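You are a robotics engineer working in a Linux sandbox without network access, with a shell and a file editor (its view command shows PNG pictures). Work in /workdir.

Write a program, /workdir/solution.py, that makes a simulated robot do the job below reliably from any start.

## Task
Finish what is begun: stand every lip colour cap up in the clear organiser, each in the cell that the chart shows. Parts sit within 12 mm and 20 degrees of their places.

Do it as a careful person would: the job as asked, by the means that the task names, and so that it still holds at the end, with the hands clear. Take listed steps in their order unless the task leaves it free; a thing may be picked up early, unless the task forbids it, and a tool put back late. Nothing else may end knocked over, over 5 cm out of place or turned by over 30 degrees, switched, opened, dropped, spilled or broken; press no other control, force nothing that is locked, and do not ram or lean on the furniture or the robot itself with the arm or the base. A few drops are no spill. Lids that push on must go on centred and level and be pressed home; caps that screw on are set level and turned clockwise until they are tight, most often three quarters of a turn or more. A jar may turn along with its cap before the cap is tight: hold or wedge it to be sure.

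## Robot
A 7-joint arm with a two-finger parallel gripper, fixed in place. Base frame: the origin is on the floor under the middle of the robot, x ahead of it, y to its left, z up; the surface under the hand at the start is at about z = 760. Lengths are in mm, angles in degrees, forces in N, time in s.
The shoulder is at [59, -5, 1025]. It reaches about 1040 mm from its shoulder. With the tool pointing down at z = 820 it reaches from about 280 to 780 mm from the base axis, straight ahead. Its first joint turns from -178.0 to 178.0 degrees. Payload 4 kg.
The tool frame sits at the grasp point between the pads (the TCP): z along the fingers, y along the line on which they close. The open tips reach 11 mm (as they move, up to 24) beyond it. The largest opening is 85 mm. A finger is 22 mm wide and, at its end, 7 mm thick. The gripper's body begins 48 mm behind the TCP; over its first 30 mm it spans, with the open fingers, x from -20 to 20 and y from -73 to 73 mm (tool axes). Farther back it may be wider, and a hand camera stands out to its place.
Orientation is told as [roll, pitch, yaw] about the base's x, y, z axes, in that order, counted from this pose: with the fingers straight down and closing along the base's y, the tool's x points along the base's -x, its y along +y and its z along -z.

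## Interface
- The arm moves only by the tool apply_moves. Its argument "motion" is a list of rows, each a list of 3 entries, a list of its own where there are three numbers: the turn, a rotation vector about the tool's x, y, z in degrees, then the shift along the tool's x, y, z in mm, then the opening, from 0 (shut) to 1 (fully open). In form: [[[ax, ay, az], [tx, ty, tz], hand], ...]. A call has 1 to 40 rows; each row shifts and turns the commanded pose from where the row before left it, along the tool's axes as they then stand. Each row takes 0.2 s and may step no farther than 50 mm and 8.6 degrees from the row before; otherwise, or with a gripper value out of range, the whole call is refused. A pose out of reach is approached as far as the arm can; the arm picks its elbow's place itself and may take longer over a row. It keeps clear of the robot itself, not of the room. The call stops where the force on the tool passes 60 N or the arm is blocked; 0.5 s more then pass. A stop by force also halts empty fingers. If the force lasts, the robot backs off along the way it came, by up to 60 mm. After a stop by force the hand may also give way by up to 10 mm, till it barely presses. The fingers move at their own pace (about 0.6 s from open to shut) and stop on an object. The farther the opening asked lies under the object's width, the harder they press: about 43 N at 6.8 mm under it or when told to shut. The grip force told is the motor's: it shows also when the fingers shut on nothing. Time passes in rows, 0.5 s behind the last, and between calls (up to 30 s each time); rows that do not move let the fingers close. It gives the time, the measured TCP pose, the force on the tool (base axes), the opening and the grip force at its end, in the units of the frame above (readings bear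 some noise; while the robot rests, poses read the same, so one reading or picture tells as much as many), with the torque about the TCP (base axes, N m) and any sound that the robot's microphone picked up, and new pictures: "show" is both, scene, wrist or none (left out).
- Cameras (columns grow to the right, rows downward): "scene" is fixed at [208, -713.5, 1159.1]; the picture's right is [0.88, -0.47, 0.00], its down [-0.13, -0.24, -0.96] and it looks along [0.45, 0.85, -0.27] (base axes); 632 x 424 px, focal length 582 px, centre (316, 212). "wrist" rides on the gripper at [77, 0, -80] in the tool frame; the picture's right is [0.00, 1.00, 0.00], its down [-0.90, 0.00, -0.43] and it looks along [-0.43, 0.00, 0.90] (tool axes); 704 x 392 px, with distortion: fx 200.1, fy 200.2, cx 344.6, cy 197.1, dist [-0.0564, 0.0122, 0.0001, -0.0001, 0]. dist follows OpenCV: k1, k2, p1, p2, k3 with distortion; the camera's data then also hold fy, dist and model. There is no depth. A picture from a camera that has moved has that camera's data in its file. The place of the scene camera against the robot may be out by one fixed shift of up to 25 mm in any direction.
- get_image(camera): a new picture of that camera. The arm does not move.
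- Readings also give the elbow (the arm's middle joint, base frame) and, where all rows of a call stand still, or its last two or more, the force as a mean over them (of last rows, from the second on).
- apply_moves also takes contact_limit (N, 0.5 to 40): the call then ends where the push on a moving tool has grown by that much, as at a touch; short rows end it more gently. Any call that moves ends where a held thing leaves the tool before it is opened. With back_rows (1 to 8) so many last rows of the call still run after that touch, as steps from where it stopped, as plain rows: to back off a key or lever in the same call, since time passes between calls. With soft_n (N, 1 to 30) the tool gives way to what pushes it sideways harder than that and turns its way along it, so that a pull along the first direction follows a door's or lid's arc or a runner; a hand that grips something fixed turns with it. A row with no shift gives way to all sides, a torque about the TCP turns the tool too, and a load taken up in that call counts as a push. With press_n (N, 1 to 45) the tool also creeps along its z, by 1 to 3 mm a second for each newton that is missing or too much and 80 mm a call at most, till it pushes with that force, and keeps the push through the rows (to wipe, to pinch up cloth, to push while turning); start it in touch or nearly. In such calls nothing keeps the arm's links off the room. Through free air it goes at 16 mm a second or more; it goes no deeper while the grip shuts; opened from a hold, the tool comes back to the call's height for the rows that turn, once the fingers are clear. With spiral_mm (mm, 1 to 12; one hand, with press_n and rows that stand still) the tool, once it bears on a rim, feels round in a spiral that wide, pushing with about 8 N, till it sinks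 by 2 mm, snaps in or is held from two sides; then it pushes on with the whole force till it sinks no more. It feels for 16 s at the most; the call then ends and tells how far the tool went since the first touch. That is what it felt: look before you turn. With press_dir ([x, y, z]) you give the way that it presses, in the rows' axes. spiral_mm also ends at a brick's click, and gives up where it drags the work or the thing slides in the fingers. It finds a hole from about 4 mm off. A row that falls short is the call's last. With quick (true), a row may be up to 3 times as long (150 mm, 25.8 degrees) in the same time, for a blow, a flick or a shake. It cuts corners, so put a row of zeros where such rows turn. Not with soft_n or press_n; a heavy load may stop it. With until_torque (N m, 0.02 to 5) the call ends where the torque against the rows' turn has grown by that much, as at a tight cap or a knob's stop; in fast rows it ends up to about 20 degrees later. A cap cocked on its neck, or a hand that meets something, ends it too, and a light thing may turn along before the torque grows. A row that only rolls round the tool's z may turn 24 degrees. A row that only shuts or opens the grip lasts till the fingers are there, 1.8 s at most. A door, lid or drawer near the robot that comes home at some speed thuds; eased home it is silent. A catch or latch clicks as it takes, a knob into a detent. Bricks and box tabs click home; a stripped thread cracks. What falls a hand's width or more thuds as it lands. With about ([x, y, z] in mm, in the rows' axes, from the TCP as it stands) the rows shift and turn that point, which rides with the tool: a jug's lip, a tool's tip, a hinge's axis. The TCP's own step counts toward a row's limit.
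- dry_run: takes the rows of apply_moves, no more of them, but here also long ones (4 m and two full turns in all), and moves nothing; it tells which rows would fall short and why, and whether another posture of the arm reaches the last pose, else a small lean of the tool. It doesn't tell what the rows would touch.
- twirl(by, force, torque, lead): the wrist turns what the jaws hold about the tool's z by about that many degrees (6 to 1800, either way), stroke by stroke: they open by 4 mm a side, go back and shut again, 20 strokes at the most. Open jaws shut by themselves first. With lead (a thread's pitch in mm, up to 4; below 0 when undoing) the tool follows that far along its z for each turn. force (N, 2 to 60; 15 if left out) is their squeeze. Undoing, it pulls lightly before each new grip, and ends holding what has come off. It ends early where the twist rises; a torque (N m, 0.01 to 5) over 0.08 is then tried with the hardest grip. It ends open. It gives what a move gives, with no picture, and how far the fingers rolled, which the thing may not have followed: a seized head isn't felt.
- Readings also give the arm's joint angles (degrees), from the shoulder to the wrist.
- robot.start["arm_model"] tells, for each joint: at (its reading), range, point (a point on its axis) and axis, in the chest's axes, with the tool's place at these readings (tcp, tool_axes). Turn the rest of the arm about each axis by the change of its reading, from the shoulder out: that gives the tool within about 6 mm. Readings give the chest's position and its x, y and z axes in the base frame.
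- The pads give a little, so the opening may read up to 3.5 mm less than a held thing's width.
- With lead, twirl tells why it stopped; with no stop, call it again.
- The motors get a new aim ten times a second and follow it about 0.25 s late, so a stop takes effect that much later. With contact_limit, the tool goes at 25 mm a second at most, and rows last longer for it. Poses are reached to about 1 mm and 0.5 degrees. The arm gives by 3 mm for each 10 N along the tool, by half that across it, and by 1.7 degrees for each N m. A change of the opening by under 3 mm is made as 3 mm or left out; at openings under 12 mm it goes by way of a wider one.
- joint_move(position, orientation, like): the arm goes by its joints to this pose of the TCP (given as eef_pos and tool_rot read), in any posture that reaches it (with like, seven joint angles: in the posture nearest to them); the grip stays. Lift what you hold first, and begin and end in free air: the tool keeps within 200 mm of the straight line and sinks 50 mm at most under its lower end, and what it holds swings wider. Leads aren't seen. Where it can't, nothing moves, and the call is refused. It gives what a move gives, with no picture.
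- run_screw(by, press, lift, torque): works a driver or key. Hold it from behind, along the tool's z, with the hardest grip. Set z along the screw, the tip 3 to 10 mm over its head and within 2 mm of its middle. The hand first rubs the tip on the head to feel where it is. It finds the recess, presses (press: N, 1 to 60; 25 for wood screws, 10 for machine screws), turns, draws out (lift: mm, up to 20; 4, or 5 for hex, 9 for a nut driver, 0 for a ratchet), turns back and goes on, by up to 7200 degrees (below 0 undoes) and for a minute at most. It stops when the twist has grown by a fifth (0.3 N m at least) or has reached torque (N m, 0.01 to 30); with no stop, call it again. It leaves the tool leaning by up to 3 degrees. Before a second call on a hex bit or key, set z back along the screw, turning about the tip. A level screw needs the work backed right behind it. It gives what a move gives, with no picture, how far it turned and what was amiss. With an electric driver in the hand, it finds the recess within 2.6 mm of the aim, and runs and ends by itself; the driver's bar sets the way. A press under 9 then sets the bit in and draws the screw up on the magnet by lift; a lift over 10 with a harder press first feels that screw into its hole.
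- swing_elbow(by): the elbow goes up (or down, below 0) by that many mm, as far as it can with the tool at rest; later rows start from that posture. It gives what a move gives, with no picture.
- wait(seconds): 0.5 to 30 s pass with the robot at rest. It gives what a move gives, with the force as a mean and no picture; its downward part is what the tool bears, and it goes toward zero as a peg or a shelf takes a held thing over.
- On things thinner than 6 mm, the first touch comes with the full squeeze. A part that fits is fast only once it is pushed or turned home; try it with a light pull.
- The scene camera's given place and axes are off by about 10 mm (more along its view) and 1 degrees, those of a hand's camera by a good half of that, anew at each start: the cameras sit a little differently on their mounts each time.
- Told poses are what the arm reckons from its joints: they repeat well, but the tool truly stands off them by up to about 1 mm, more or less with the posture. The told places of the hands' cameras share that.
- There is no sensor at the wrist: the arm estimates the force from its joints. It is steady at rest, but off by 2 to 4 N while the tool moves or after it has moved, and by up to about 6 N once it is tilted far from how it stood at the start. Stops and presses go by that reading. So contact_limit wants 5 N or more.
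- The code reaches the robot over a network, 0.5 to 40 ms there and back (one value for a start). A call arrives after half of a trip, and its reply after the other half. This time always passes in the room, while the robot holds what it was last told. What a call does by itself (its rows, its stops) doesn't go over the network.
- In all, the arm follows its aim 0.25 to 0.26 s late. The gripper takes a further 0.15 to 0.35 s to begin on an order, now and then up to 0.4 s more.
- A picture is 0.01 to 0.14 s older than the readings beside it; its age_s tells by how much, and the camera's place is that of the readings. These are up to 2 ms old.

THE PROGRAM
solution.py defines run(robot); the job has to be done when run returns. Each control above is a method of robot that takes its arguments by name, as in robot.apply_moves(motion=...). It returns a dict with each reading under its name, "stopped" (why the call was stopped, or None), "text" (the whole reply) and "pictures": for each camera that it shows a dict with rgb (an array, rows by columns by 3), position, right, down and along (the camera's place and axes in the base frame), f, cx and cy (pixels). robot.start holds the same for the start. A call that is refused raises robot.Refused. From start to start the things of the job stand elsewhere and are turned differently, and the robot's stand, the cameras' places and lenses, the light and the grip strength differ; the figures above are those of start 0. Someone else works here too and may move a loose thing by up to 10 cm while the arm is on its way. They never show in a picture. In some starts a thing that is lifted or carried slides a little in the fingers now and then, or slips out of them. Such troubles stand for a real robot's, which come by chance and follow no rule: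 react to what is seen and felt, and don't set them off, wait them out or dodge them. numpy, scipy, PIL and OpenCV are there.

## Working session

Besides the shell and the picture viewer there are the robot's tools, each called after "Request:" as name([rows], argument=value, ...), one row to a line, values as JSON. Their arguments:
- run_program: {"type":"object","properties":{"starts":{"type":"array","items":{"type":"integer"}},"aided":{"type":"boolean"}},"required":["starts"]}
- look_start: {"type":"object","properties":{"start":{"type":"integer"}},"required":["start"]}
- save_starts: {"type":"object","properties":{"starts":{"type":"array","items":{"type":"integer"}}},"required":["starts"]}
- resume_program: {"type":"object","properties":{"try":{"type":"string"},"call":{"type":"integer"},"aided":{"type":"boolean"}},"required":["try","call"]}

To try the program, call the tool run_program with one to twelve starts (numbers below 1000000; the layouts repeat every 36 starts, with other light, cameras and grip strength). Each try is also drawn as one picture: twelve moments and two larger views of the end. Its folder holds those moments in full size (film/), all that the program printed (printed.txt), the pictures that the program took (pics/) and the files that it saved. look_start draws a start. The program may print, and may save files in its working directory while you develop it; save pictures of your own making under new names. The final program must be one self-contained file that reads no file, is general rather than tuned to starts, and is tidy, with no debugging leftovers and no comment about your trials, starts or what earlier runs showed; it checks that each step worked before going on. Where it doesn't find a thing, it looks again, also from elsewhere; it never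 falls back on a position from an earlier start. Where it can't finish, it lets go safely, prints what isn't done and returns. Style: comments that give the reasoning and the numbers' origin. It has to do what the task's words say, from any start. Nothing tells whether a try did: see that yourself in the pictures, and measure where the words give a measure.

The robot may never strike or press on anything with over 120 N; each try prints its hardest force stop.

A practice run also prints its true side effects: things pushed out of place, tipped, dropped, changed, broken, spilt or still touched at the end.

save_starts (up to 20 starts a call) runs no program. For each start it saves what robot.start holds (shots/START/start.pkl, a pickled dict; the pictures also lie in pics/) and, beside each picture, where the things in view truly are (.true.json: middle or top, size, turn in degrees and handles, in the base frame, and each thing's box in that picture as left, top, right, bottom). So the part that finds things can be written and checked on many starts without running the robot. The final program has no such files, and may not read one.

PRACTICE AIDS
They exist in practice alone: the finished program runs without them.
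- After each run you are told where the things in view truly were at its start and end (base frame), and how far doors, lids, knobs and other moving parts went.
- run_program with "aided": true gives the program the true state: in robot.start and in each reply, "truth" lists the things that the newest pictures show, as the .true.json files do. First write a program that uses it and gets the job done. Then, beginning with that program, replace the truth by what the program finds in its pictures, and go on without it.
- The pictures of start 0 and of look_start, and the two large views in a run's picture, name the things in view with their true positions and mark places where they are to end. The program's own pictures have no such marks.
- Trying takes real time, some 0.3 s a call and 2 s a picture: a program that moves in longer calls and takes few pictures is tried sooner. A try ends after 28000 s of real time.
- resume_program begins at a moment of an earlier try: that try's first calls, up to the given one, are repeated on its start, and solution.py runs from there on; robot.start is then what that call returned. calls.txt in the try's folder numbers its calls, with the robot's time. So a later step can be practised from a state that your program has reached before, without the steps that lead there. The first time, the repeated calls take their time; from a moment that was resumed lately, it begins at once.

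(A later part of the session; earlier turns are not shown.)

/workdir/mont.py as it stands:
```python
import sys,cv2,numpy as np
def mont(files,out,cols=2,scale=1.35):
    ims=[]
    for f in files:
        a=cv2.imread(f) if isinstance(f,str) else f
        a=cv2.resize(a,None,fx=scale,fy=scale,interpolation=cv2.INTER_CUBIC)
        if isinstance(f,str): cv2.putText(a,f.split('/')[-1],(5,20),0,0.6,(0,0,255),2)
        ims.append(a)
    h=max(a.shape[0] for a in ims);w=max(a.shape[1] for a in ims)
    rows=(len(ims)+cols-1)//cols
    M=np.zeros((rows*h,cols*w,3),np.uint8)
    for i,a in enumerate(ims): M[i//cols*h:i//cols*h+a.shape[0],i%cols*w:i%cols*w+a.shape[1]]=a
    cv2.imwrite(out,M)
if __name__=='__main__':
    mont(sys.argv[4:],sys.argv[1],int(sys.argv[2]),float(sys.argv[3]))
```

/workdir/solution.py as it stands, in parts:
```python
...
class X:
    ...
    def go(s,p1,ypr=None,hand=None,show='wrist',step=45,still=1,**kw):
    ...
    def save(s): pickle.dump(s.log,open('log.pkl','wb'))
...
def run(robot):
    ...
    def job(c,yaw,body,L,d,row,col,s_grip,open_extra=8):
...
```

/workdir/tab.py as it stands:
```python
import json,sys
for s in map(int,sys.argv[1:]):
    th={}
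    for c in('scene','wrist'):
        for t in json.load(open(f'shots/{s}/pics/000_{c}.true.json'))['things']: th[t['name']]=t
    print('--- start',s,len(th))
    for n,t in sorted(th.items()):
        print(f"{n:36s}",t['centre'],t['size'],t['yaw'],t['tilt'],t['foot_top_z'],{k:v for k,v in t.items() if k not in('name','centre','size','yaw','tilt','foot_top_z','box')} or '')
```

```bash
cd /workdir; ls; ls dev runs runs/007_start19 runs/007_start19/pics; cat runs/007_start19/trace.txt; cat runs/007_start19/calls.txt | cut -c1-250; cat solution.py
```

```text
dev
mont.py
pics
runs
shots
solution.py
start0
tab.py
dev:
ba.py
corr.pkl
exp_base.py
fing.pkl
fing.py
geo.py
org.pkl
orgfit.py
th19.pkl

runs:
003_start1
004_start0
004_start4
005_start1
005_start18
005_start19
005_start20
005_start26
005_start6
006_start19
007_start19

runs/007_start19:
calls.txt
film
film.png
pics
printed.txt
solution.py
trace.txt

runs/007_start19/pics:
000_scene.json
000_scene.png
000_wrist.json
000_wrist.png
004_wrist.json
004_wrist.png
006_wrist.json
006_wrist.png
007_wrist.json
007_wrist.png
015_wrist.json
015_wrist.png
1 [ 600.    0. 1020.][0. 0. 0.] wall 1.9 clock 2.5 [600.6, 0.4, 1021.0] [0.0, 0.1, 0.0] F [0.0, -0.4, 0.0] w 85.1 0.1 J [-6.6, 33.9, -12.5, 65.0, 7.0, 81.9, 175.2] STOP None
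2 [ 708.  -138.8  950. ][-183.    0.    0.] wall 6.0 clock 8.3 [708.1, -138.3, 950.4] [0.2, 0.1, 176.9] F [1.2, -1.6, -0.2] w 23.9 0.2 J [-5.5, 56.2, 24.1, 35.3, -19.6, 90.8, 16.1] STOP None
3 [ 708.  -138.8  810.4][-183.    0.    0.] wall 10.2 clock 9.8 [708.6, -138.2, 810.5] [-0.1, -0.1, 177.0] F [1.0, -2.0, 0.1] w 23.9 0.0 J [-3.7, 62.0, 23.9, 49.6, -22.1, 72.0, 19.6] STOP None
4 [ 708.  -138.8  785.4][-183.    0.    0.] wall 12.3 clock 11.5 [709.3, -139.5, 799.5] [-0.2, 0.3, 177.1] F [0.4, -1.5, 0.1] w 23.9 0.1 J [-3.9, 62.5, 23.4, 50.5, -22.3, 70.2, 20.0] STOP stopped in row 2: the force on the tool changed by as much as was asked; the commanded pose now lies on the row's line, as far along as the tool got
5 [ 709.3 -139.5  799.5][-183.    0.    0.] wall 14.9 clock 12.8 [709.3, -139.5, 799.5] [-0.2, 0.3, 177.1] F [0.6, -0.9, -0.2] w 8.1 0.0 J [-3.9, 62.5, 23.4, 50.5, -22.2, 70.2, 20.0] STOP None
6 [ 708.  -138.8  855.4][-183.    0.    0.] wall 17.3 clock 14.0 [708.3, -138.9, 855.6] [0.2, -0.1, 177.1] F [1.4, -1.9, -1.4] w 8.1 0.0 J [-4.0, 59.3, 23.8, 46.8, -20.7, 77.1, 18.6] STOP None
7 [ 500.  -138.8  880. ][-183.    0.    0.] wall 18.4 clock 15.8 [499.7, -138.0, 880.1] [0.1, 0.0, 177.1] F [1.0, 0.3, 0.0] w 8.1 0.0 J [-0.2, 32.1, 25.9, 98.6, -16.7, 53.1, 29.8] STOP None
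8 [480.  300.  845.7][-340.    0.    0.] wall 20.5 clock 20.7 [483.0, 300.6, 847.6] [0.0, 0.1, 19.7] F [0.3, -2.5, -0.3] w 8.1 0.1 J [68.7, 53.0, 62.7, 89.0, -49.3, 69.2, -157.1] STOP None
9 [480.  300.  793.7][-340.    0.    0.] wall 21.6 clock 21.9 [480.1, 299.7, 793.2] [0.0, 0.1, 19.8] F [0.6, -0.4, 1.5] w 8.1 0.0 J [67.9, 57.5, 59.9, 92.1, -54.4, 63.9, -153.6] STOP None
10 [480.  300.  785.7][-340.    0.    0.] wall 22.2 clock 22.9 [480.0, 300.2, 786.1] [0.1, -0.2, 20.2] F [-0.1, -0.9, -0.4] w 8.1 0.0 J [67.8, 57.8, 59.3, 92.7, -55.1, 62.6, -152.6] STOP None
11 [480.  300.2 786.1][-340.    0.    0.] wall 22.9 clock 24.2 [480.0, 300.2, 786.1] [0.1, -0.2, 20.2] F [0.0, -1.1, -0.5] w 28.1 0.1 J [67.8, 57.8, 59.3, 92.7, -55.1, 62.6, -152.6] STOP None
12 [480.  300.  835.7][-340.    0.    0.] wall 24.5 clock 25.4 [480.5, 300.0, 835.6] [-0.1, 0.2, 19.7] F [0.8, -1.5, -1.0] w 28.1 0.2 J [68.7, 53.9, 62.2, 90.0, -50.3, 68.0, -156.3] STOP None
13 [414.2 276.  851.1][-160.   62.    0.] wall 27.3 clock 31.1 [418.1, 277.7, 850.8] [-0.7, 58.4, -170.6] F [2.2, 0.3, -1.0] w 28.1 0.0 J [110.8, 68.0, 68.4, 145.0, 8.8, -35.3, -81.7] STOP None
1 2.5 s apply_moves
2 8.3 s apply_moves
3 9.8 s apply_moves
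4 11.5 s apply_moves
5 12.8 s apply_moves
6 14.0 s apply_moves
7 15.8 s apply_moves
8 20.7 s apply_moves
9 21.9 s apply_moves
10 22.9 s apply_moves
11 24.2 s apply_moves
12 25.4 s apply_moves
13 31.1 s apply_moves
import numpy as np, pickle, math, time
from scipy.spatial.transform import Rotation as Rot
R0=np.diag([-1.,1,-1])
def pose(r): return np.array(r['eef_pos'],float), Rot.from_euler('xyz',r['tool_rot'],degrees=True).as_matrix()@R0
def ori(yaw,pitch=0,roll=0): return Rot.from_euler('xyz',[roll,pitch,yaw],degrees=True).as_matrix()@R0
class X:
    def __init__(s,robot):
        s.r=robot; s.last=robot.start; s.log=[robot.start]; s.hand=1.0; s.t0=time.time(); s.ypr=np.array([0.,0,0])
    def rec(s,r,tag=''):
        s.last=r; s.log.append(r)
        print(len(s.log)-1,tag,'wall %.1f'%(time.time()-s.t0),'clock',r['clock'],r['eef_pos'],r['tool_rot'],'F',r['wrist_force'],'w',r['grip_width'],r['gripper_force'],'J',r['joint angles'],'STOP',r['stopped'],file=open('trace.txt','a'))
        return r
    def go(s,p1,ypr=None,hand=None,show='wrist',step=45,still=1,**kw):
        p,R=pose(s.last); p1=np.array(p1,float)
        ypr=s.ypr if ypr is None else np.array((list(ypr)+[0,0])[:3],float)
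        if hand is not None: s.hand=hand
        n=int(max(1,math.ceil(np.linalg.norm(p1-p)/step),math.ceil(np.linalg.norm(ypr-s.ypr)/7.5)))
        rows=[];Rc=R
        for i in range(n):
            Rn=ori(*(s.ypr+(ypr-s.ypr)*(i+1)/n))
            rows.append([Rot.from_matrix(Rc.T@Rn).as_rotvec(degrees=True).tolist(),(Rc.T@(p1-p)/n).tolist(),s.hand]);Rc=Rn
        rows+=[[[0,0,0],[0,0,0],s.hand]]*still
        s.ypr=ypr
        while len(rows)>40:
            s.rec(s.r.apply_moves(motion=rows[:40],**kw)); rows=rows[40:]
        if show: kw['show']=show
        return s.rec(s.r.apply_moves(motion=rows,**kw),str(p1.round(1))+str(ypr))
    def save(s): pickle.dump(s.log,open('log.pkl','wb'))
def tip(w): return 10.5+math.sqrt(57.5**2-(w/2-5.7)**2)-44.1
def run(robot):
    x=X(robot); x.go([600,0,1020],(0,0),show=None)
    sg=1 if x.last['joint angles'][6]<0 else -1
    TH=28; 
    def job(c,yaw,body,L,d,row,col,s_grip,open_extra=8):
        h=yaw+90; u=np.array([math.cos(math.radians(h)),math.sin(math.radians(h)),0]); foot=np.array([c[0],c[1],760+d/2])-u*body/2
        g=foot+u*s_grip; g[2]=761.5+tip(d)
        # tool +x is -(cos yaw, sin yaw): yaw=h puts camera on the foot side
        y=(sg*h)%360; flip=0
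        if y>270 or y<70: y=(y+180)%360; flip=1
        y*=sg
        x.go([g[0],g[1],950],(y,0),hand=(d+open_extra)/85,show=None)
        x.go(g+[0,0,25],(y,0)); x.go(g,(y,0),contact_limit=12,show=None)
        x.go(pose(x.last)[0],(y,0),hand=(d-7)/85,still=3,show='wrist')
        x.go(g+[0,0,70],(y,0),show='wrist')
        # stage with the cap toward the robot
        ys=sg*(180 if not flip else (0 if abs(y)<180 else 360)); 
        if flip: ys=sg*20 if abs(y)<180 else sg*340
        hs=ys+180*flip; us=np.array([math.cos(math.radians(hs)),math.sin(math.radians(hs)),0])
        st=np.array([480,300,g[2]+.3])
        x.go([500,g[1],880],(y,0),show=None); x.go(st+[0,0,60],(ys,0),show=None); x.go(st+[0,0,8],show=None); x.go(st,contact_limit=8,show=None)
        x.go(pose(x.last)[0],hand=(d+12)/85,still=3,show=None); x.go(st+[0,0,50],show='wrist')
        top=st+us*(L-s_grip); top[2]=760+d/2
        yt=sg*((sg*hs)%360); R=ori(yt,90-TH)
        # pad's low corner 1.5 mm over the table, the tube's axis enters the pad 19 mm from its top
        corner=np.array([-11,0,tip(d)]); cz=(R@corner)[2]; z=760.2-cz
        k=(top[2]-z-R[2,2]*tip(d))/R[2,0]; entry=np.array([k,0,tip(d)])
        p=top-us*18-R@entry
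        x.go(p+[0,0,70],(yt,90-TH),show=None); x.go(p+[0,0,20],show='both'); x.go(p,contact_limit=8,show=None)
        x.go(pose(x.last)[0],hand=(d-7)/85,still=3,show='both')
        p,R=pose(x.last); ft=R.T@(top-us*L-p)
        x.go(p+[0,0,60],show='wrist'); x.go([520,250,950],(yt,20),show=None); x.go([560,100,960],(0,-TH),show=None)
        a=math.radians(-1.2); o=np.array([697,-36,760.]); cell=o+Rot.from_euler('z',a).apply([-37.5+25*row,62.5-25*col,0])
        Rp=ori(-1.2,-TH); rim=28+10*row+12
        q=cell-Rp@ft
        x.go(q+[0,0,rim+12],(-1.2,-TH),still=2,show='both')
        x.go(q+[0,0,rim+11],(-1.2,-TH),still=2,show=None)
        r=x.go(q+[0,0,-3],contact_limit=6,show='both')
        p,R=pose(x.last); print('row',row,'col',col,'foot',(p+R@ft-cell).round(1),r['stopped'],r['wrist_force'],r['grip_width'])
        x.go(p+[0,0,1.0],show=None); x.go(pose(x.last)[0],hand=(d+6)/85,still=3,show='wrist'); p,R=pose(x.last)
        x.go(p-R[:,2]*50,show='both',step=12); x.go([520,100,980],(0,0),show=None); x.save()
    job((712,-139),-93,88,108,16,2,1,40)
    job((683,181),81,51,83,16,1,0,41,4)
    job((531,-109),-7,74,101,17,1,2,50)
    job((542,67),175,27,70.5,20,0,0,35)
```

```bash
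cd /workdir; cat dev/geo.py dev/fing.py dev/orgfit.py; python tab.py 19
```

```text
import numpy as np, cv2, pickle
from scipy.spatial.transform import Rotation as Rot
from scipy.optimize import least_squares
R0=np.diag([-1.,1,-1])
def pose(r): return np.array(r['eef_pos'],float), Rot.from_euler('xyz',r['tool_rot'],degrees=True).as_matrix()@R0
class Cam:
    def __init__(s,pic,corr=np.zeros(6)):
        s.pic=pic; s.rgb=pic['rgb']
        A=np.array([pic['right'],pic['down'],pic['along']],float).T
        u,_,vt=np.linalg.svd(A); s.R0=u@vt; s.p0=np.array(pic['position'],float)
        s.f=np.array([pic['f'],pic.get('fy',pic['f'])]); s.c=np.array([pic['cx'],pic['cy']])-0.5
        s.d=np.array(pic.get('dist',np.zeros(5)),float); s.set(corr)
    def set(s,corr):
        s.p=s.p0+s.R0@corr[:3]; s.R=s.R0@Rot.from_rotvec(corr[3:6],degrees=True).as_matrix()
        s.off=corr[6:8] if len(corr)>6 else np.zeros(2)
    def proj(s,P):
        q=(np.asarray(P,float)-s.p)@s.R
        x,y=q[...,0]/q[...,2],q[...,1]/q[...,2]; r2=x*x+y*y; k1,k2,p1,p2,k3=s.d
        g=1+r2*(k1+r2*(k2+r2*k3))
        return np.stack([x*g+2*p1*x*y+p2*(r2+2*x*x),y*g+p1*(r2+2*y*y)+2*p2*x*y],-1)*s.f+s.c+s.off
    def norm(s,uv):
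        K=np.array([[s.f[0],0,s.c[0]+s.off[0]],[0,s.f[1],s.c[1]+s.off[1]],[0,0,1]])
        n=cv2.undistortPointsIter(np.asarray(uv,float).reshape(-1,1,2),K,s.d,None,None,(3,30,1e-9)).reshape(-1,2)
        return np.c_[n,np.ones(len(n))]
    def ray(s,uv):
        d=s.norm(uv)@s.R.T; return d/np.linalg.norm(d,axis=1,keepdims=True)
    def plane(s,uv,z):
        d=s.ray(uv); return s.p+d*((z-s.p[2])/d[:,2])[:,None]
    def warp(s,P,img=None):
        uv=s.proj(P).astype(np.float32); bad=((P-s.p)@s.R)[...,2]<5; uv[bad]=-99
        return cv2.remap(s.rgb if img is None else img,uv[...,0],uv[...,1],cv2.INTER_CUBIC)
def tri(cams,uvs):
    A=np.zeros((3,3));b=np.zeros(3)
    for c,uv in zip(cams,uvs):
        d=c.ray([uv])[0];M=np.eye(3)-np.outer(d,d);A+=M;b+=M@c.p
    return np.linalg.solve(A,b)
import sys,glob,time; sys.path.insert(0,'/workdir/dev')
from geo import *
from scipy.ndimage import map_coordinates, gaussian_filter
from scipy.sparse import lil_matrix
C0=np.array([77.1,0,-80.6]); al=np.array([-0.4304,0,0.9026]); al/=np.linalg.norm(al)
def toolcam(pic,x):
    q=dict(pic); q.update(position=C0,right=[0,1,0],down=np.cross(al,[0,1,0]),along=al); return Cam(q,x)
def edges(cam,segs,reach,n=8):
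    g=np.sqrt(cam.rgb.astype(float).mean(2)); g=g*g
    out=[]
    t=np.linspace(0,1,n)[:,None]
    for k,(a,b) in enumerate(segs):
      for m in(1,-1):
        M=np.array([1,m,1]); P=(a+(b-a)*t)*M; uv=cam.proj(P); d=cam.proj(P+(b-a)*M*.01)-uv; d/=np.linalg.norm(d,axis=1,keepdims=True)
        nn=np.c_[-d[:,1],d[:,0]]*m   # toward bright
        s=np.arange(-reach-2,reach+2.01,.25)
        Q=uv[:,None,None]+nn[:,None,None]*s[None,:,None,None]+d[:,None,None]*np.array([-1,0,1])[None,None,:,None]
        v=map_coordinates(g,[Q[...,1],Q[...,0]],order=3,mode='nearest').mean(2)
        from scipy.ndimage import gaussian_filter1d
        gr=gaussian_filter1d(v,3,axis=1,order=1)*4
        for i in range(n):
            j=8+gr[i,8:-8].argmax()
            if j in(8,len(s)-9) or not(3<uv[i,1]<388) or v[i,j+7]<1.6*v[i,j-7]: continue
            dj=.5*(gr[i,j-1]-gr[i,j+1])/(gr[i,j-1]-2*gr[i,j]+gr[i,j+1])
            out.append((k,m,t[i,0],*(uv[i]+nn[i]*(s[j]+dj*.25)),*nn[i]))
    return np.array(out).reshape(-1,7)
def resid(cam,segs,E,dil):
    k=E[:,0].astype(int); P=segs[k,0]+(segs[k,1]-segs[k,0])*E[:,2:3]; P[:,1]*=E[:,1]
    return ((cam.proj(P)-E[:,3:5])*E[:,5:7]).sum(1)+dil
def fit(pic,segs,x0,reaches=(10,5,2.5)):
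    cam=toolcam(pic,x0[:6]); x=np.r_[x0[:6],0]
    for re in reaches:
        E=edges(cam,segs,re)
        def f(x):
            cam.set(x[:6]); return np.r_[resid(cam,segs,E,x[6]),x[:3]/5*.3,x[3:6]/.4*.3,x[6]]
        x=least_squares(f,x,loss='soft_l1',f_scale=.3).x; r=f(x)
    return x,E,r
if __name__=='__main__':
    corr=pickle.load(open('dev/corr.pkl','rb'))
    L=pickle.load(open('runs/005_start26/log.pkl','rb')); ref=toolcam(L[7]['pictures']['wrist'],corr['runs/005_start26'])
    raw=[((686,102),(714,102),11,11),((725,112),(736,166),9,-7),((733,210),(668,356),-11,-11),((606,176),(556,252),6,6),((70,608),(284,357),13,13),((424,320),(468,311),7,7),((812,451),(874,452),None,None),((892,456),(950,474),None,None),((505,540),(495,475),19,19)]
    segs=[]
    for a,b,xa,xb in raw:
        S=[]
        for (X,Y),xx in((a,xa),(b,xb)):
            d=ref.ray([((X+.5)/3.4-.5+60,(Y+.5)/3.4-.5+200)])[0]
            S.append(ref.p+d*((xx-ref.p[0])/d[0] if xx is not None else (-50-ref.p[2])/d[2]))
        segs.append(S)
    segs=np.array(segs)
    # orientation so that normal points to bright
    g=ref.rgb.mean(2)
    for s in segs:
        uv=ref.proj(s); d=uv[1]-uv[0]; d/=np.linalg.norm(d); nn=np.array([-d[1],d[0]]); m=uv.mean(0)
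        if g[tuple((m+3*nn).round().astype(int)[::-1])]<g[tuple((m-3*nn).round().astype(int)[::-1])]: s[:]=s[::-1].copy()
    print(segs.round(1).reshape(-1,6))
    groups=[]; s00=segs.copy()
    for d,x in corr.items():
        L=pickle.load(open(d+'/log.pkl','rb')); groups.append([d,[L[k]['pictures']['wrist'] for k in(3,4,5,6,7,8)],np.r_[x,0],x])
    for it in range(3):
        for gq in groups:
            if it==0: gq[2]=fit(gq[1][4],segs,gq[2],(5,3))[0]
            gq[4:]=[np.vstack([edges(toolcam(p,gq[2][:6]),segs,2.5) for p in gq[1]]),toolcam(gq[1][0],gq[2][:6])]
        s0=segs.copy()
        def f(v):
            S=v[:s0.size].reshape(s0.shape); X=v[s0.size:].reshape(-1,7); r=[]
            for gq,x in zip(groups,X):
                gq[5].set(x[:6]); r+=[np.tanh(resid(gq[5],S,gq[4],x[6]))/2,(x[:3]-gq[3][:3])/1*.3,(x[3:6]-gq[3][3:])/.12*.3,[x[6]]]
            r.append((S-s00).ravel()*.03); r.append((ref.proj(S)-ref.proj(s00)).ravel()*.5)
            r.append(5*np.r_[S[1,:,1]+42.55,S[2,:,1]+42.55,S[2,0,0]-S[2,1,0],S[1,0,2]-S[1,1,2],S[0,0,2]-S[0,1,2],S[0,0,0]-S[0,1,0],S[6,0,0]-S[6,1,0],S[7,0,0]-S[7,1,0],S[6,0,0]-S[7,1,0],S[4,0,0]-S[4,1,0],S[5,0,0]-S[5,1,0],S[3,0,0]-S[3,1,0],S[8,0,0]-S[8,1,0]])
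            return np.concatenate(r)
        v=least_squares(f,np.r_[segs.ravel(),np.concatenate([q[2] for q in groups])],loss='linear',max_nfev=30).x
        segs=v[:s0.size].reshape(s0.shape)
        for gq,x in zip(groups,v[s0.size:].reshape(-1,7)): gq[2]=x
    print(segs.round(2).reshape(-1,6))
    for gq in groups:
        r=resid(gq[5],segs,gq[4],gq[2][6]); print(gq[0],gq[2].round(2),'diff',(gq[2][:6]-gq[3]).round(2),len(r),np.median(abs(r)).round(2))
    pickle.dump((segs,{q[0]:q[2] for q in groups}),open('dev/fing.pkl','wb'))

    ims=[]
    for gq in groups[:8:2]:
        a=cv2.resize(gq[1][4]['rgb'][200:,60:630,::-1],None,fx=3,fy=3,interpolation=cv2.INTER_CUBIC)
        for e in gq[4]: cv2.circle(a,(int((e[3]-60+.5)*3),int((e[4]-200+.5)*3)),1,(0,0,255),-1)
        for sg in segs:
          for m in(1,-1):
            for e in gq[5].proj(sg*[1,m,1]): cv2.circle(a,(int((e[0]-60+.5)*3),int((e[1]-200+.5)*3)),3,(0,255,0),1)
        ims.append(a)
    cv2.imwrite('/tmp/a.png',np.vstack(ims[:2]))
import sys; sys.path.insert(0,'/workdir/dev')
from fing import *
import json
from scipy.ndimage import gaussian_filter1d
np.set_printoptions(suppress=True,linewidth=200)
segs,X=pickle.load(open('dev/fing.pkl','rb'))
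def load(d):
    L=pickle.load(open(d+'/log.pkl','rb')); x=X[d] if d in X else X['runs/005_start1']
    dd=np.mean([Cam(r['pictures']['wrist']).p0-(pose(r)[0]+pose(r)[1]@C0) for r in L if 'wrist' in r['pictures']],0)
    cams=[]
    for r in L:
        if 'wrist' not in r['pictures']: continue
        c=Cam(r['pictures']['wrist']); c.p0-=dd; c.set(x[:6]); c.width=r['grip_width']; cams.append(c)
    return cams
def truth(d):
    s=int(d.split('start')[1])%36; th={}
    for c in('scene','wrist'):
        for t in json.load(open(f'shots/{s}/pics/000_{c}.true.json'))['things']: th[t['name']]=t
    return th
def pts(g):
    xs=g[:5];zs=g[5:10];ys=g[10:17]; P=[];D=[]
    for i in range(5):
        for j in range(6):
            for t in(.3,.5,.7): P.append([xs[i],ys[j]+(ys[j+1]-ys[j])*t,zs[i]]);D.append([0,1,0])
    for j in range(7):
        for i in range(4):
            for t in(.3,.5,.7): P.append([xs[i]+(xs[i+1]-xs[i])*t,ys[j],g[17]+g[18]*(xs[i]+(xs[i+1]-xs[i])*t)]);D.append([1,0,g[18]])
    return np.array(P),np.array(D)
def W(P,o): return P@Rot.from_euler('z',o[2],degrees=True).as_matrix().T+[o[0],o[1],760+o[3]]
def meas(c,P,D,reach):
    g=c.rgb.astype(float).mean(2)
    uv=c.proj(P); d=c.proj(P+D*.5)-uv; d/=np.linalg.norm(d,axis=1,keepdims=True); nn=np.c_[-d[:,1],d[:,0]]
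    s=np.arange(-reach-3,reach+3.01,.25)
    Q=uv[:,None,None]+nn[:,None,None]*s[None,:,None,None]+d[:,None,None]*np.array([-1,0,1])[None,None,:,None]
    v=map_coordinates(g,[Q[...,1],Q[...,0]],order=3,mode='nearest').mean(2)
    rd=-gaussian_filter1d(v,3.5,axis=1,order=2,truncate=6)*16
    j=12+rd[:,12:-12].argmax(1); a=np.arange(len(j))
    dj=.5*(rd[a,j-1]-rd[a,j+1])/(rd[a,j-1]-2*rd[a,j]+rd[a,j+1]-1e-9)
    med=np.median(g[:200])
    ok=(j>12)&(j<len(s)-13)&(rd[a,j]>.02*med)&(v[a,j-9]>.6*med)&(v[a,j+9]>.6*med)&(uv[:,0]>30)&(uv[:,0]<670)&(uv[:,1]>3)&(uv[:,1]<385)
    return ok,uv+nn*(s[j]+dj*.25)[:,None],nn
if __name__=='__main__':
    g=np.r_[-50,-25,0,25,50,22,32.25,42.5,52.75,63,np.arange(-75,76,25),42.5,.41].astype(float)
    runs=list(X)+['runs/003_start1']; C=[load(d) for d in runs]
    O=np.array([[*truth(d)['clear lipstick organiser']['centre'][:2],truth(d)['clear lipstick organiser']['yaw']+90,0] for d in runs]); O0=O.copy()
    for reach in(4,3,2,1.5):
        P,D=pts(g); M=[[meas(c,W(P,o),W(P+D,o)-W(P,o),reach) for c in cs] for cs,o in zip(C,O)]
        def f(v):
            P,_=pts(v[:19]); r=[]
            for cs,ms,o in zip(C,M,v[19:].reshape(-1,4)):
                Pw=W(P,o)
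                for c,(ok,uv,nn) in zip(cs,ms): r.append(((c.proj(Pw[ok])-uv[ok])*nn[ok]).sum(1))
            oo=v[19:].reshape(-1,4)
            return np.concatenate(r+[100*np.r_[v[:5].mean(),v[10:17].mean(),oo[:,3].mean()]])
        v=least_squares(f,np.r_[g,O.ravel()],loss='cauchy',f_scale=.5,max_nfev=15).x; g=v[:19]; O=v[19:].reshape(-1,4)
        print(g.round(2),len(f(v)),np.median(abs(f(v))))
    print((O-O0).round(2))
    pickle.dump(dict(zip(runs,O)),open('dev/org.pkl','wb'))
--- start 19 16
black lipstick                       [542.0, 67.0, 770.0] [20.0, 20.0, 27.0] 175.0 90 [757.0, 783.0] 
clear lipstick organiser             [697.0, -36.0, 791.0] [152.0, 102.0, 63.0] -91.0 0 [760.0, 823.0] 
clear pink lip gloss                 [712.0, -139.0, 768.0] [16.0, 16.0, 88.0] -93.0 90 [760.0, 776.0] 
coral and pink lip tint              [620.0, 15.0, 768.0] [16.0, 16.0, 71.0] -161.0 90 [760.0, 776.0] 
crusted cream lip oil                [683.0, 181.0, 768.0] [16.0, 16.0, 51.0] 81.0 90 [760.0, 776.0] 
crusted white lip tint               [687.0, 162.0, 766.0] [13.0, 12.0, 67.0] 82.0 90 [760.0, 772.0] 
flower-cap lip gloss                 [606.0, 1.0, 767.0] [14.0, 13.0, 65.0] 15.0 90 [760.0, 773.0] 
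gold-cap lip gloss                   [715.0, -261.0, 768.0] [17.0, 16.0, 52.0] -85.0 90 [760.0, 776.0] 
lilac-cap lip gloss                  [613.0, -166.0, 769.0] [18.0, 18.0, 51.0] 32.0 90 [760.0, 778.0] 
pale pink lemon-print lip gloss      [611.0, -41.0, 769.0] [18.0, 18.0, 45.0] 76.0 90 [760.0, 778.0] 
peach lemon-print lip gloss          [698.0, -191.0, 769.0] [18.0, 18.0, 49.0] -97.0 90 [757.0, 781.0] 
purple lip cream                     [531.0, -109.0, 768.0] [17.0, 17.0, 74.0] -7.0 90 [757.0, 780.0] 
red-striped lip tint                 [631.0, -146.0, 769.0] [18.0, 18.0, 37.0] 24.0 90 [760.0, 778.0] 
short pink black-cap lip gloss       [672.0, 124.0, 768.0] [16.0, 16.0, 54.0] 83.0 90 [760.0, 776.0] 
silver-cap lip gloss                 [638.0, -118.0, 768.0] [15.0, 15.0, 64.0] 24.0 90 [760.0, 775.0] 
square pink lipstick                 [671.0, -207.0, 771.0] [20.0, 21.0, 27.0] -98.0 90 [760.0, 781.0] 
```

```bash
cd /workdir; python mont.py /tmp/a.png 2 1.3 runs/007_start19/pics/004_wrist.png runs/007_start19/pics/006_wrist.png runs/007_start19/pics/007_wrist.png runs/007_start19/pics/015_wrist.png; cat runs/007_start19/printed.txt | tail -20
```

```text
Traceback (most recent call last):
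  File "solution.py", line 71, in run
    job((712,-139),-93,88,108,16,2,1,40)
    ~~~^^^^^^^^^^^^^^^^^^^^^^^^^^^^^^^^^
  File "solution.py", line 58, in job
    x.go(p+[0,0,70],(yt,90-TH),show=None); x.go(p+[0,0,20],show='both'); x.go(p,contact_limit=8,show=None)
                                           ~~~~^^^^^^^^^^^^^^^^^^^^^^^^
  File "solution.py", line 27, in go
    return s.rec(s.r.apply_moves(motion=rows,**kw),str(p1.round(1))+str(ypr))
                 ~~~~~~~~~~~~~~~^^^^^^^^^^^^^^^^^^
Refused: row 1 steps farther than a row can; nothing moved
```

View /tmp/a.png

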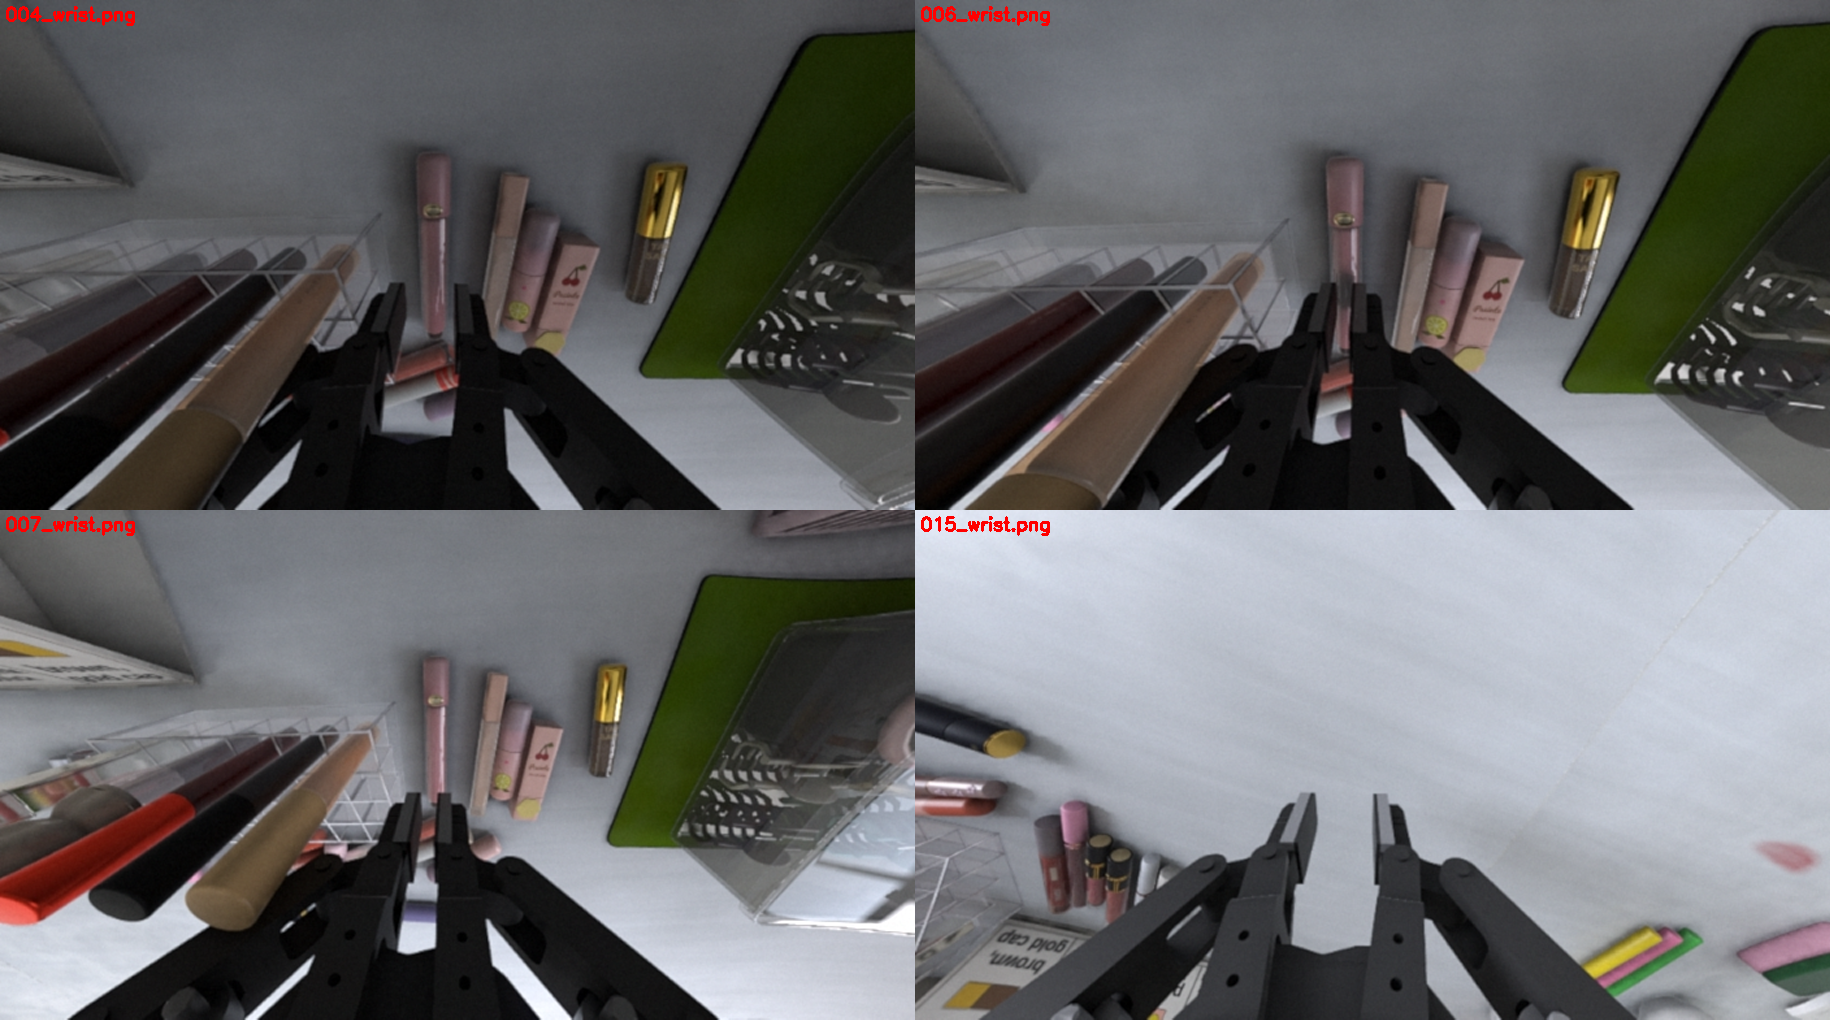

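```bash
cd /workdir; python - <<'E'
s=open('solution.py').read()
s=s.replace("st=np.array([480,300,g[2]+.3])","st=np.array([590,350,g[2]+.3])")
s=s.replace("x.go([500,g[1],880],(y,0),show=None); x.go(st+[0,0,60]","x.go([520,g[1],880],(y,0),show=None); x.go([520,250,880],(y,0),show=None); x.go(st+[0,0,60]")
i=s.index("    job((712,-139)")
s=s[:i]+"""    job((683,181),81,51,83,16,1,0,41,4)
    job((687,162),82,67,102.5,12.5,2,0,50,4)
    job((531,-109),-7,74,101,17,1,2,50)
    job((542,67),175,27,70.5,20,0,0,35)
"""
s=s.replace("def run(robot):\n    x=X(robot);","def run(robot):\n    x=X(robot)\n    try: run2(x)\n    finally: x.save()\ndef run2(x):\n    ")
s=s.replace("def run2(x):\n     x.go","def run2(x):\n    x.go")
s=s.replace("x.go([520,100,980],(0,0),show=None); x.save()","x.go([520,100,980],(0,0),show='wrist')")
open('solution.py','w').write(s)
E
sed -n 33,45p solution.py
```

```text
    finally: x.save()
def run2(x):
    x.go([600,0,1020],(0,0),show=None)
    sg=1 if x.last['joint angles'][6]<0 else -1
    TH=28; 
    def job(c,yaw,body,L,d,row,col,s_grip,open_extra=8):
        h=yaw+90; u=np.array([math.cos(math.radians(h)),math.sin(math.radians(h)),0]); foot=np.array([c[0],c[1],760+d/2])-u*body/2
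        g=foot+u*s_grip; g[2]=761.5+tip(d)
        # tool +x is -(cos yaw, sin yaw): yaw=h puts camera on the foot side
        y=(sg*h)%360; flip=0
        if y>270 or y<70: y=(y+180)%360; flip=1
        y*=sg
        x.go([g[0],g[1],950],(y,0),hand=(d+open_extra)/85,show=None)
```

Request:
run_program(starts=[19], aided=true)

```text
start 19: the program crashed; ended at 138 s after 73 calls; force stops 0; side effects: lip lavender/cap is still touched; picture: runs/008_start19/film.png
truly, at the start (base frame, mm): clear lipstick organiser middle [697.0, -36.0, 791.0], turned -91.0 degrees; black lipstick middle [542.0, 67.0, 770.0], turned 175.0 degrees; pale pink lemon-print lip gloss middle [611.0, -41.0, 769.0], turned 76.0 degrees; lilac-cap lip gloss middle [613.0, -166.0, 769.0], turned 32.0 degrees; peach lemon-print lip gloss middle [698.0, -191.0, 769.0], turned -97.0 degrees; square pink lipstick middle [671.0, -207.0, 771.0], turned -98.0 degrees; gold-cap lip gloss middle [715.0, -261.0, 768.0], turned -85.0 degrees; crusted cream lip oil middle [683.0, 181.0, 768.0], turned 81.0 degrees; silver-cap lip gloss middle [638.0, -118.0, 768.0], turned 24.0 degrees; purple lip cream middle [531.0, -109.0, 768.0], turned -7.0 degrees; coral and pink lip tint middle [620.0, 15.0, 768.0], turned -161.0 degrees; flower-cap lip gloss middle [606.0, 1.0, 767.0], turned 15.0 degrees; red-striped lip tint middle [631.0, -146.0, 769.0], turned 24.0 degrees; crusted white lip tint middle [687.0, 162.0, 766.0], turned 82.0 degrees; clear pink lip gloss middle [712.0, -139.0, 768.0], turned -93.0 degrees; short pink black-cap lip gloss middle [672.0, 124.0, 768.0], turned 83.0 degrees
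truly, at the end (base frame, mm): clear lipstick organiser middle [697.0, -36.0, 791.0], turned -91.0 degrees; black lipstick middle [542.0, 67.0, 770.0], turned 175.0 degrees; pale pink lemon-print lip gloss middle [611.0, -41.0, 769.0], turned 76.0 degrees; lilac-cap lip gloss middle [613.0, -166.0, 769.0], turned 32.0 degrees; peach lemon-print lip gloss middle [698.0, -191.0, 769.0], turned -97.0 degrees; square pink lipstick middle [671.0, -207.0, 771.0], turned -98.0 degrees; gold-cap lip gloss middle [715.0, -261.0, 768.0], turned -85.0 degrees; crusted cream lip oil middle [684.0, 27.0, 796.0], turned -102.0 degrees; silver-cap lip gloss middle [638.0, -118.0, 768.0], turned 24.0 degrees; purple lip cream middle [543.0, 200.0, 886.0], turned 5.0 degrees; coral and pink lip tint middle [620.0, 15.0, 768.0], turned -161.0 degrees; flower-cap lip gloss middle [606.0, 1.0, 767.0], turned 15.0 degrees; red-striped lip tint middle [631.0, -146.0, 769.0], turned 24.0 degrees; crusted white lip tint middle [687.0, 156.0, 766.0], turned 82.0 degrees; clear pink lip gloss middle [712.0, -139.0, 768.0], turned -93.0 degrees; short pink black-cap lip gloss middle [672.0, 124.0, 768.0], turned 83.0 degrees
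row 1 col 0 foot [1.2 0.7 9.2] stopped in row 2: the force on the tool changed by as much as was asked; the commanded pose now lies on the row's line, as far along as the tool got [0.7, -1.4, 0.8] 16.1
row 2 col 0 foot [-0.5  1.8 -4.4] None [0.2, -0.4, 1.7] 5.3
Traceback (most recent call last):
  File "solution.py", line 32, in run
    try: run2(x)
         ~~~~^^^
  File "solution.py", line 77, in run2
    job((531,-109),-7,74,101,17,1,2,50)
    ~~~^^^^^^^^^^^^^^^^^^^^^^^^^^^^^^^^
  File "solution.py", line 69, in job
    x.go(q+[0,0,rim+12],(-1.2,-TH),still=2,show='both')
    ~~~~^^^^^^^^^^^^^^^^^^^^^^^^^^^^^^^^^^^^^^^^^^^^^^^
  File "solution.py", line 27, in go
    return s.rec(s.r.apply_moves(motion=rows,**kw),str(p1.round(1))+str(ypr))
                 ~~~~~~~~~~~~~~~^^^^^^^^^^^^^^^^^^
Refused: row 1 steps farther than a row can; nothing moved
```

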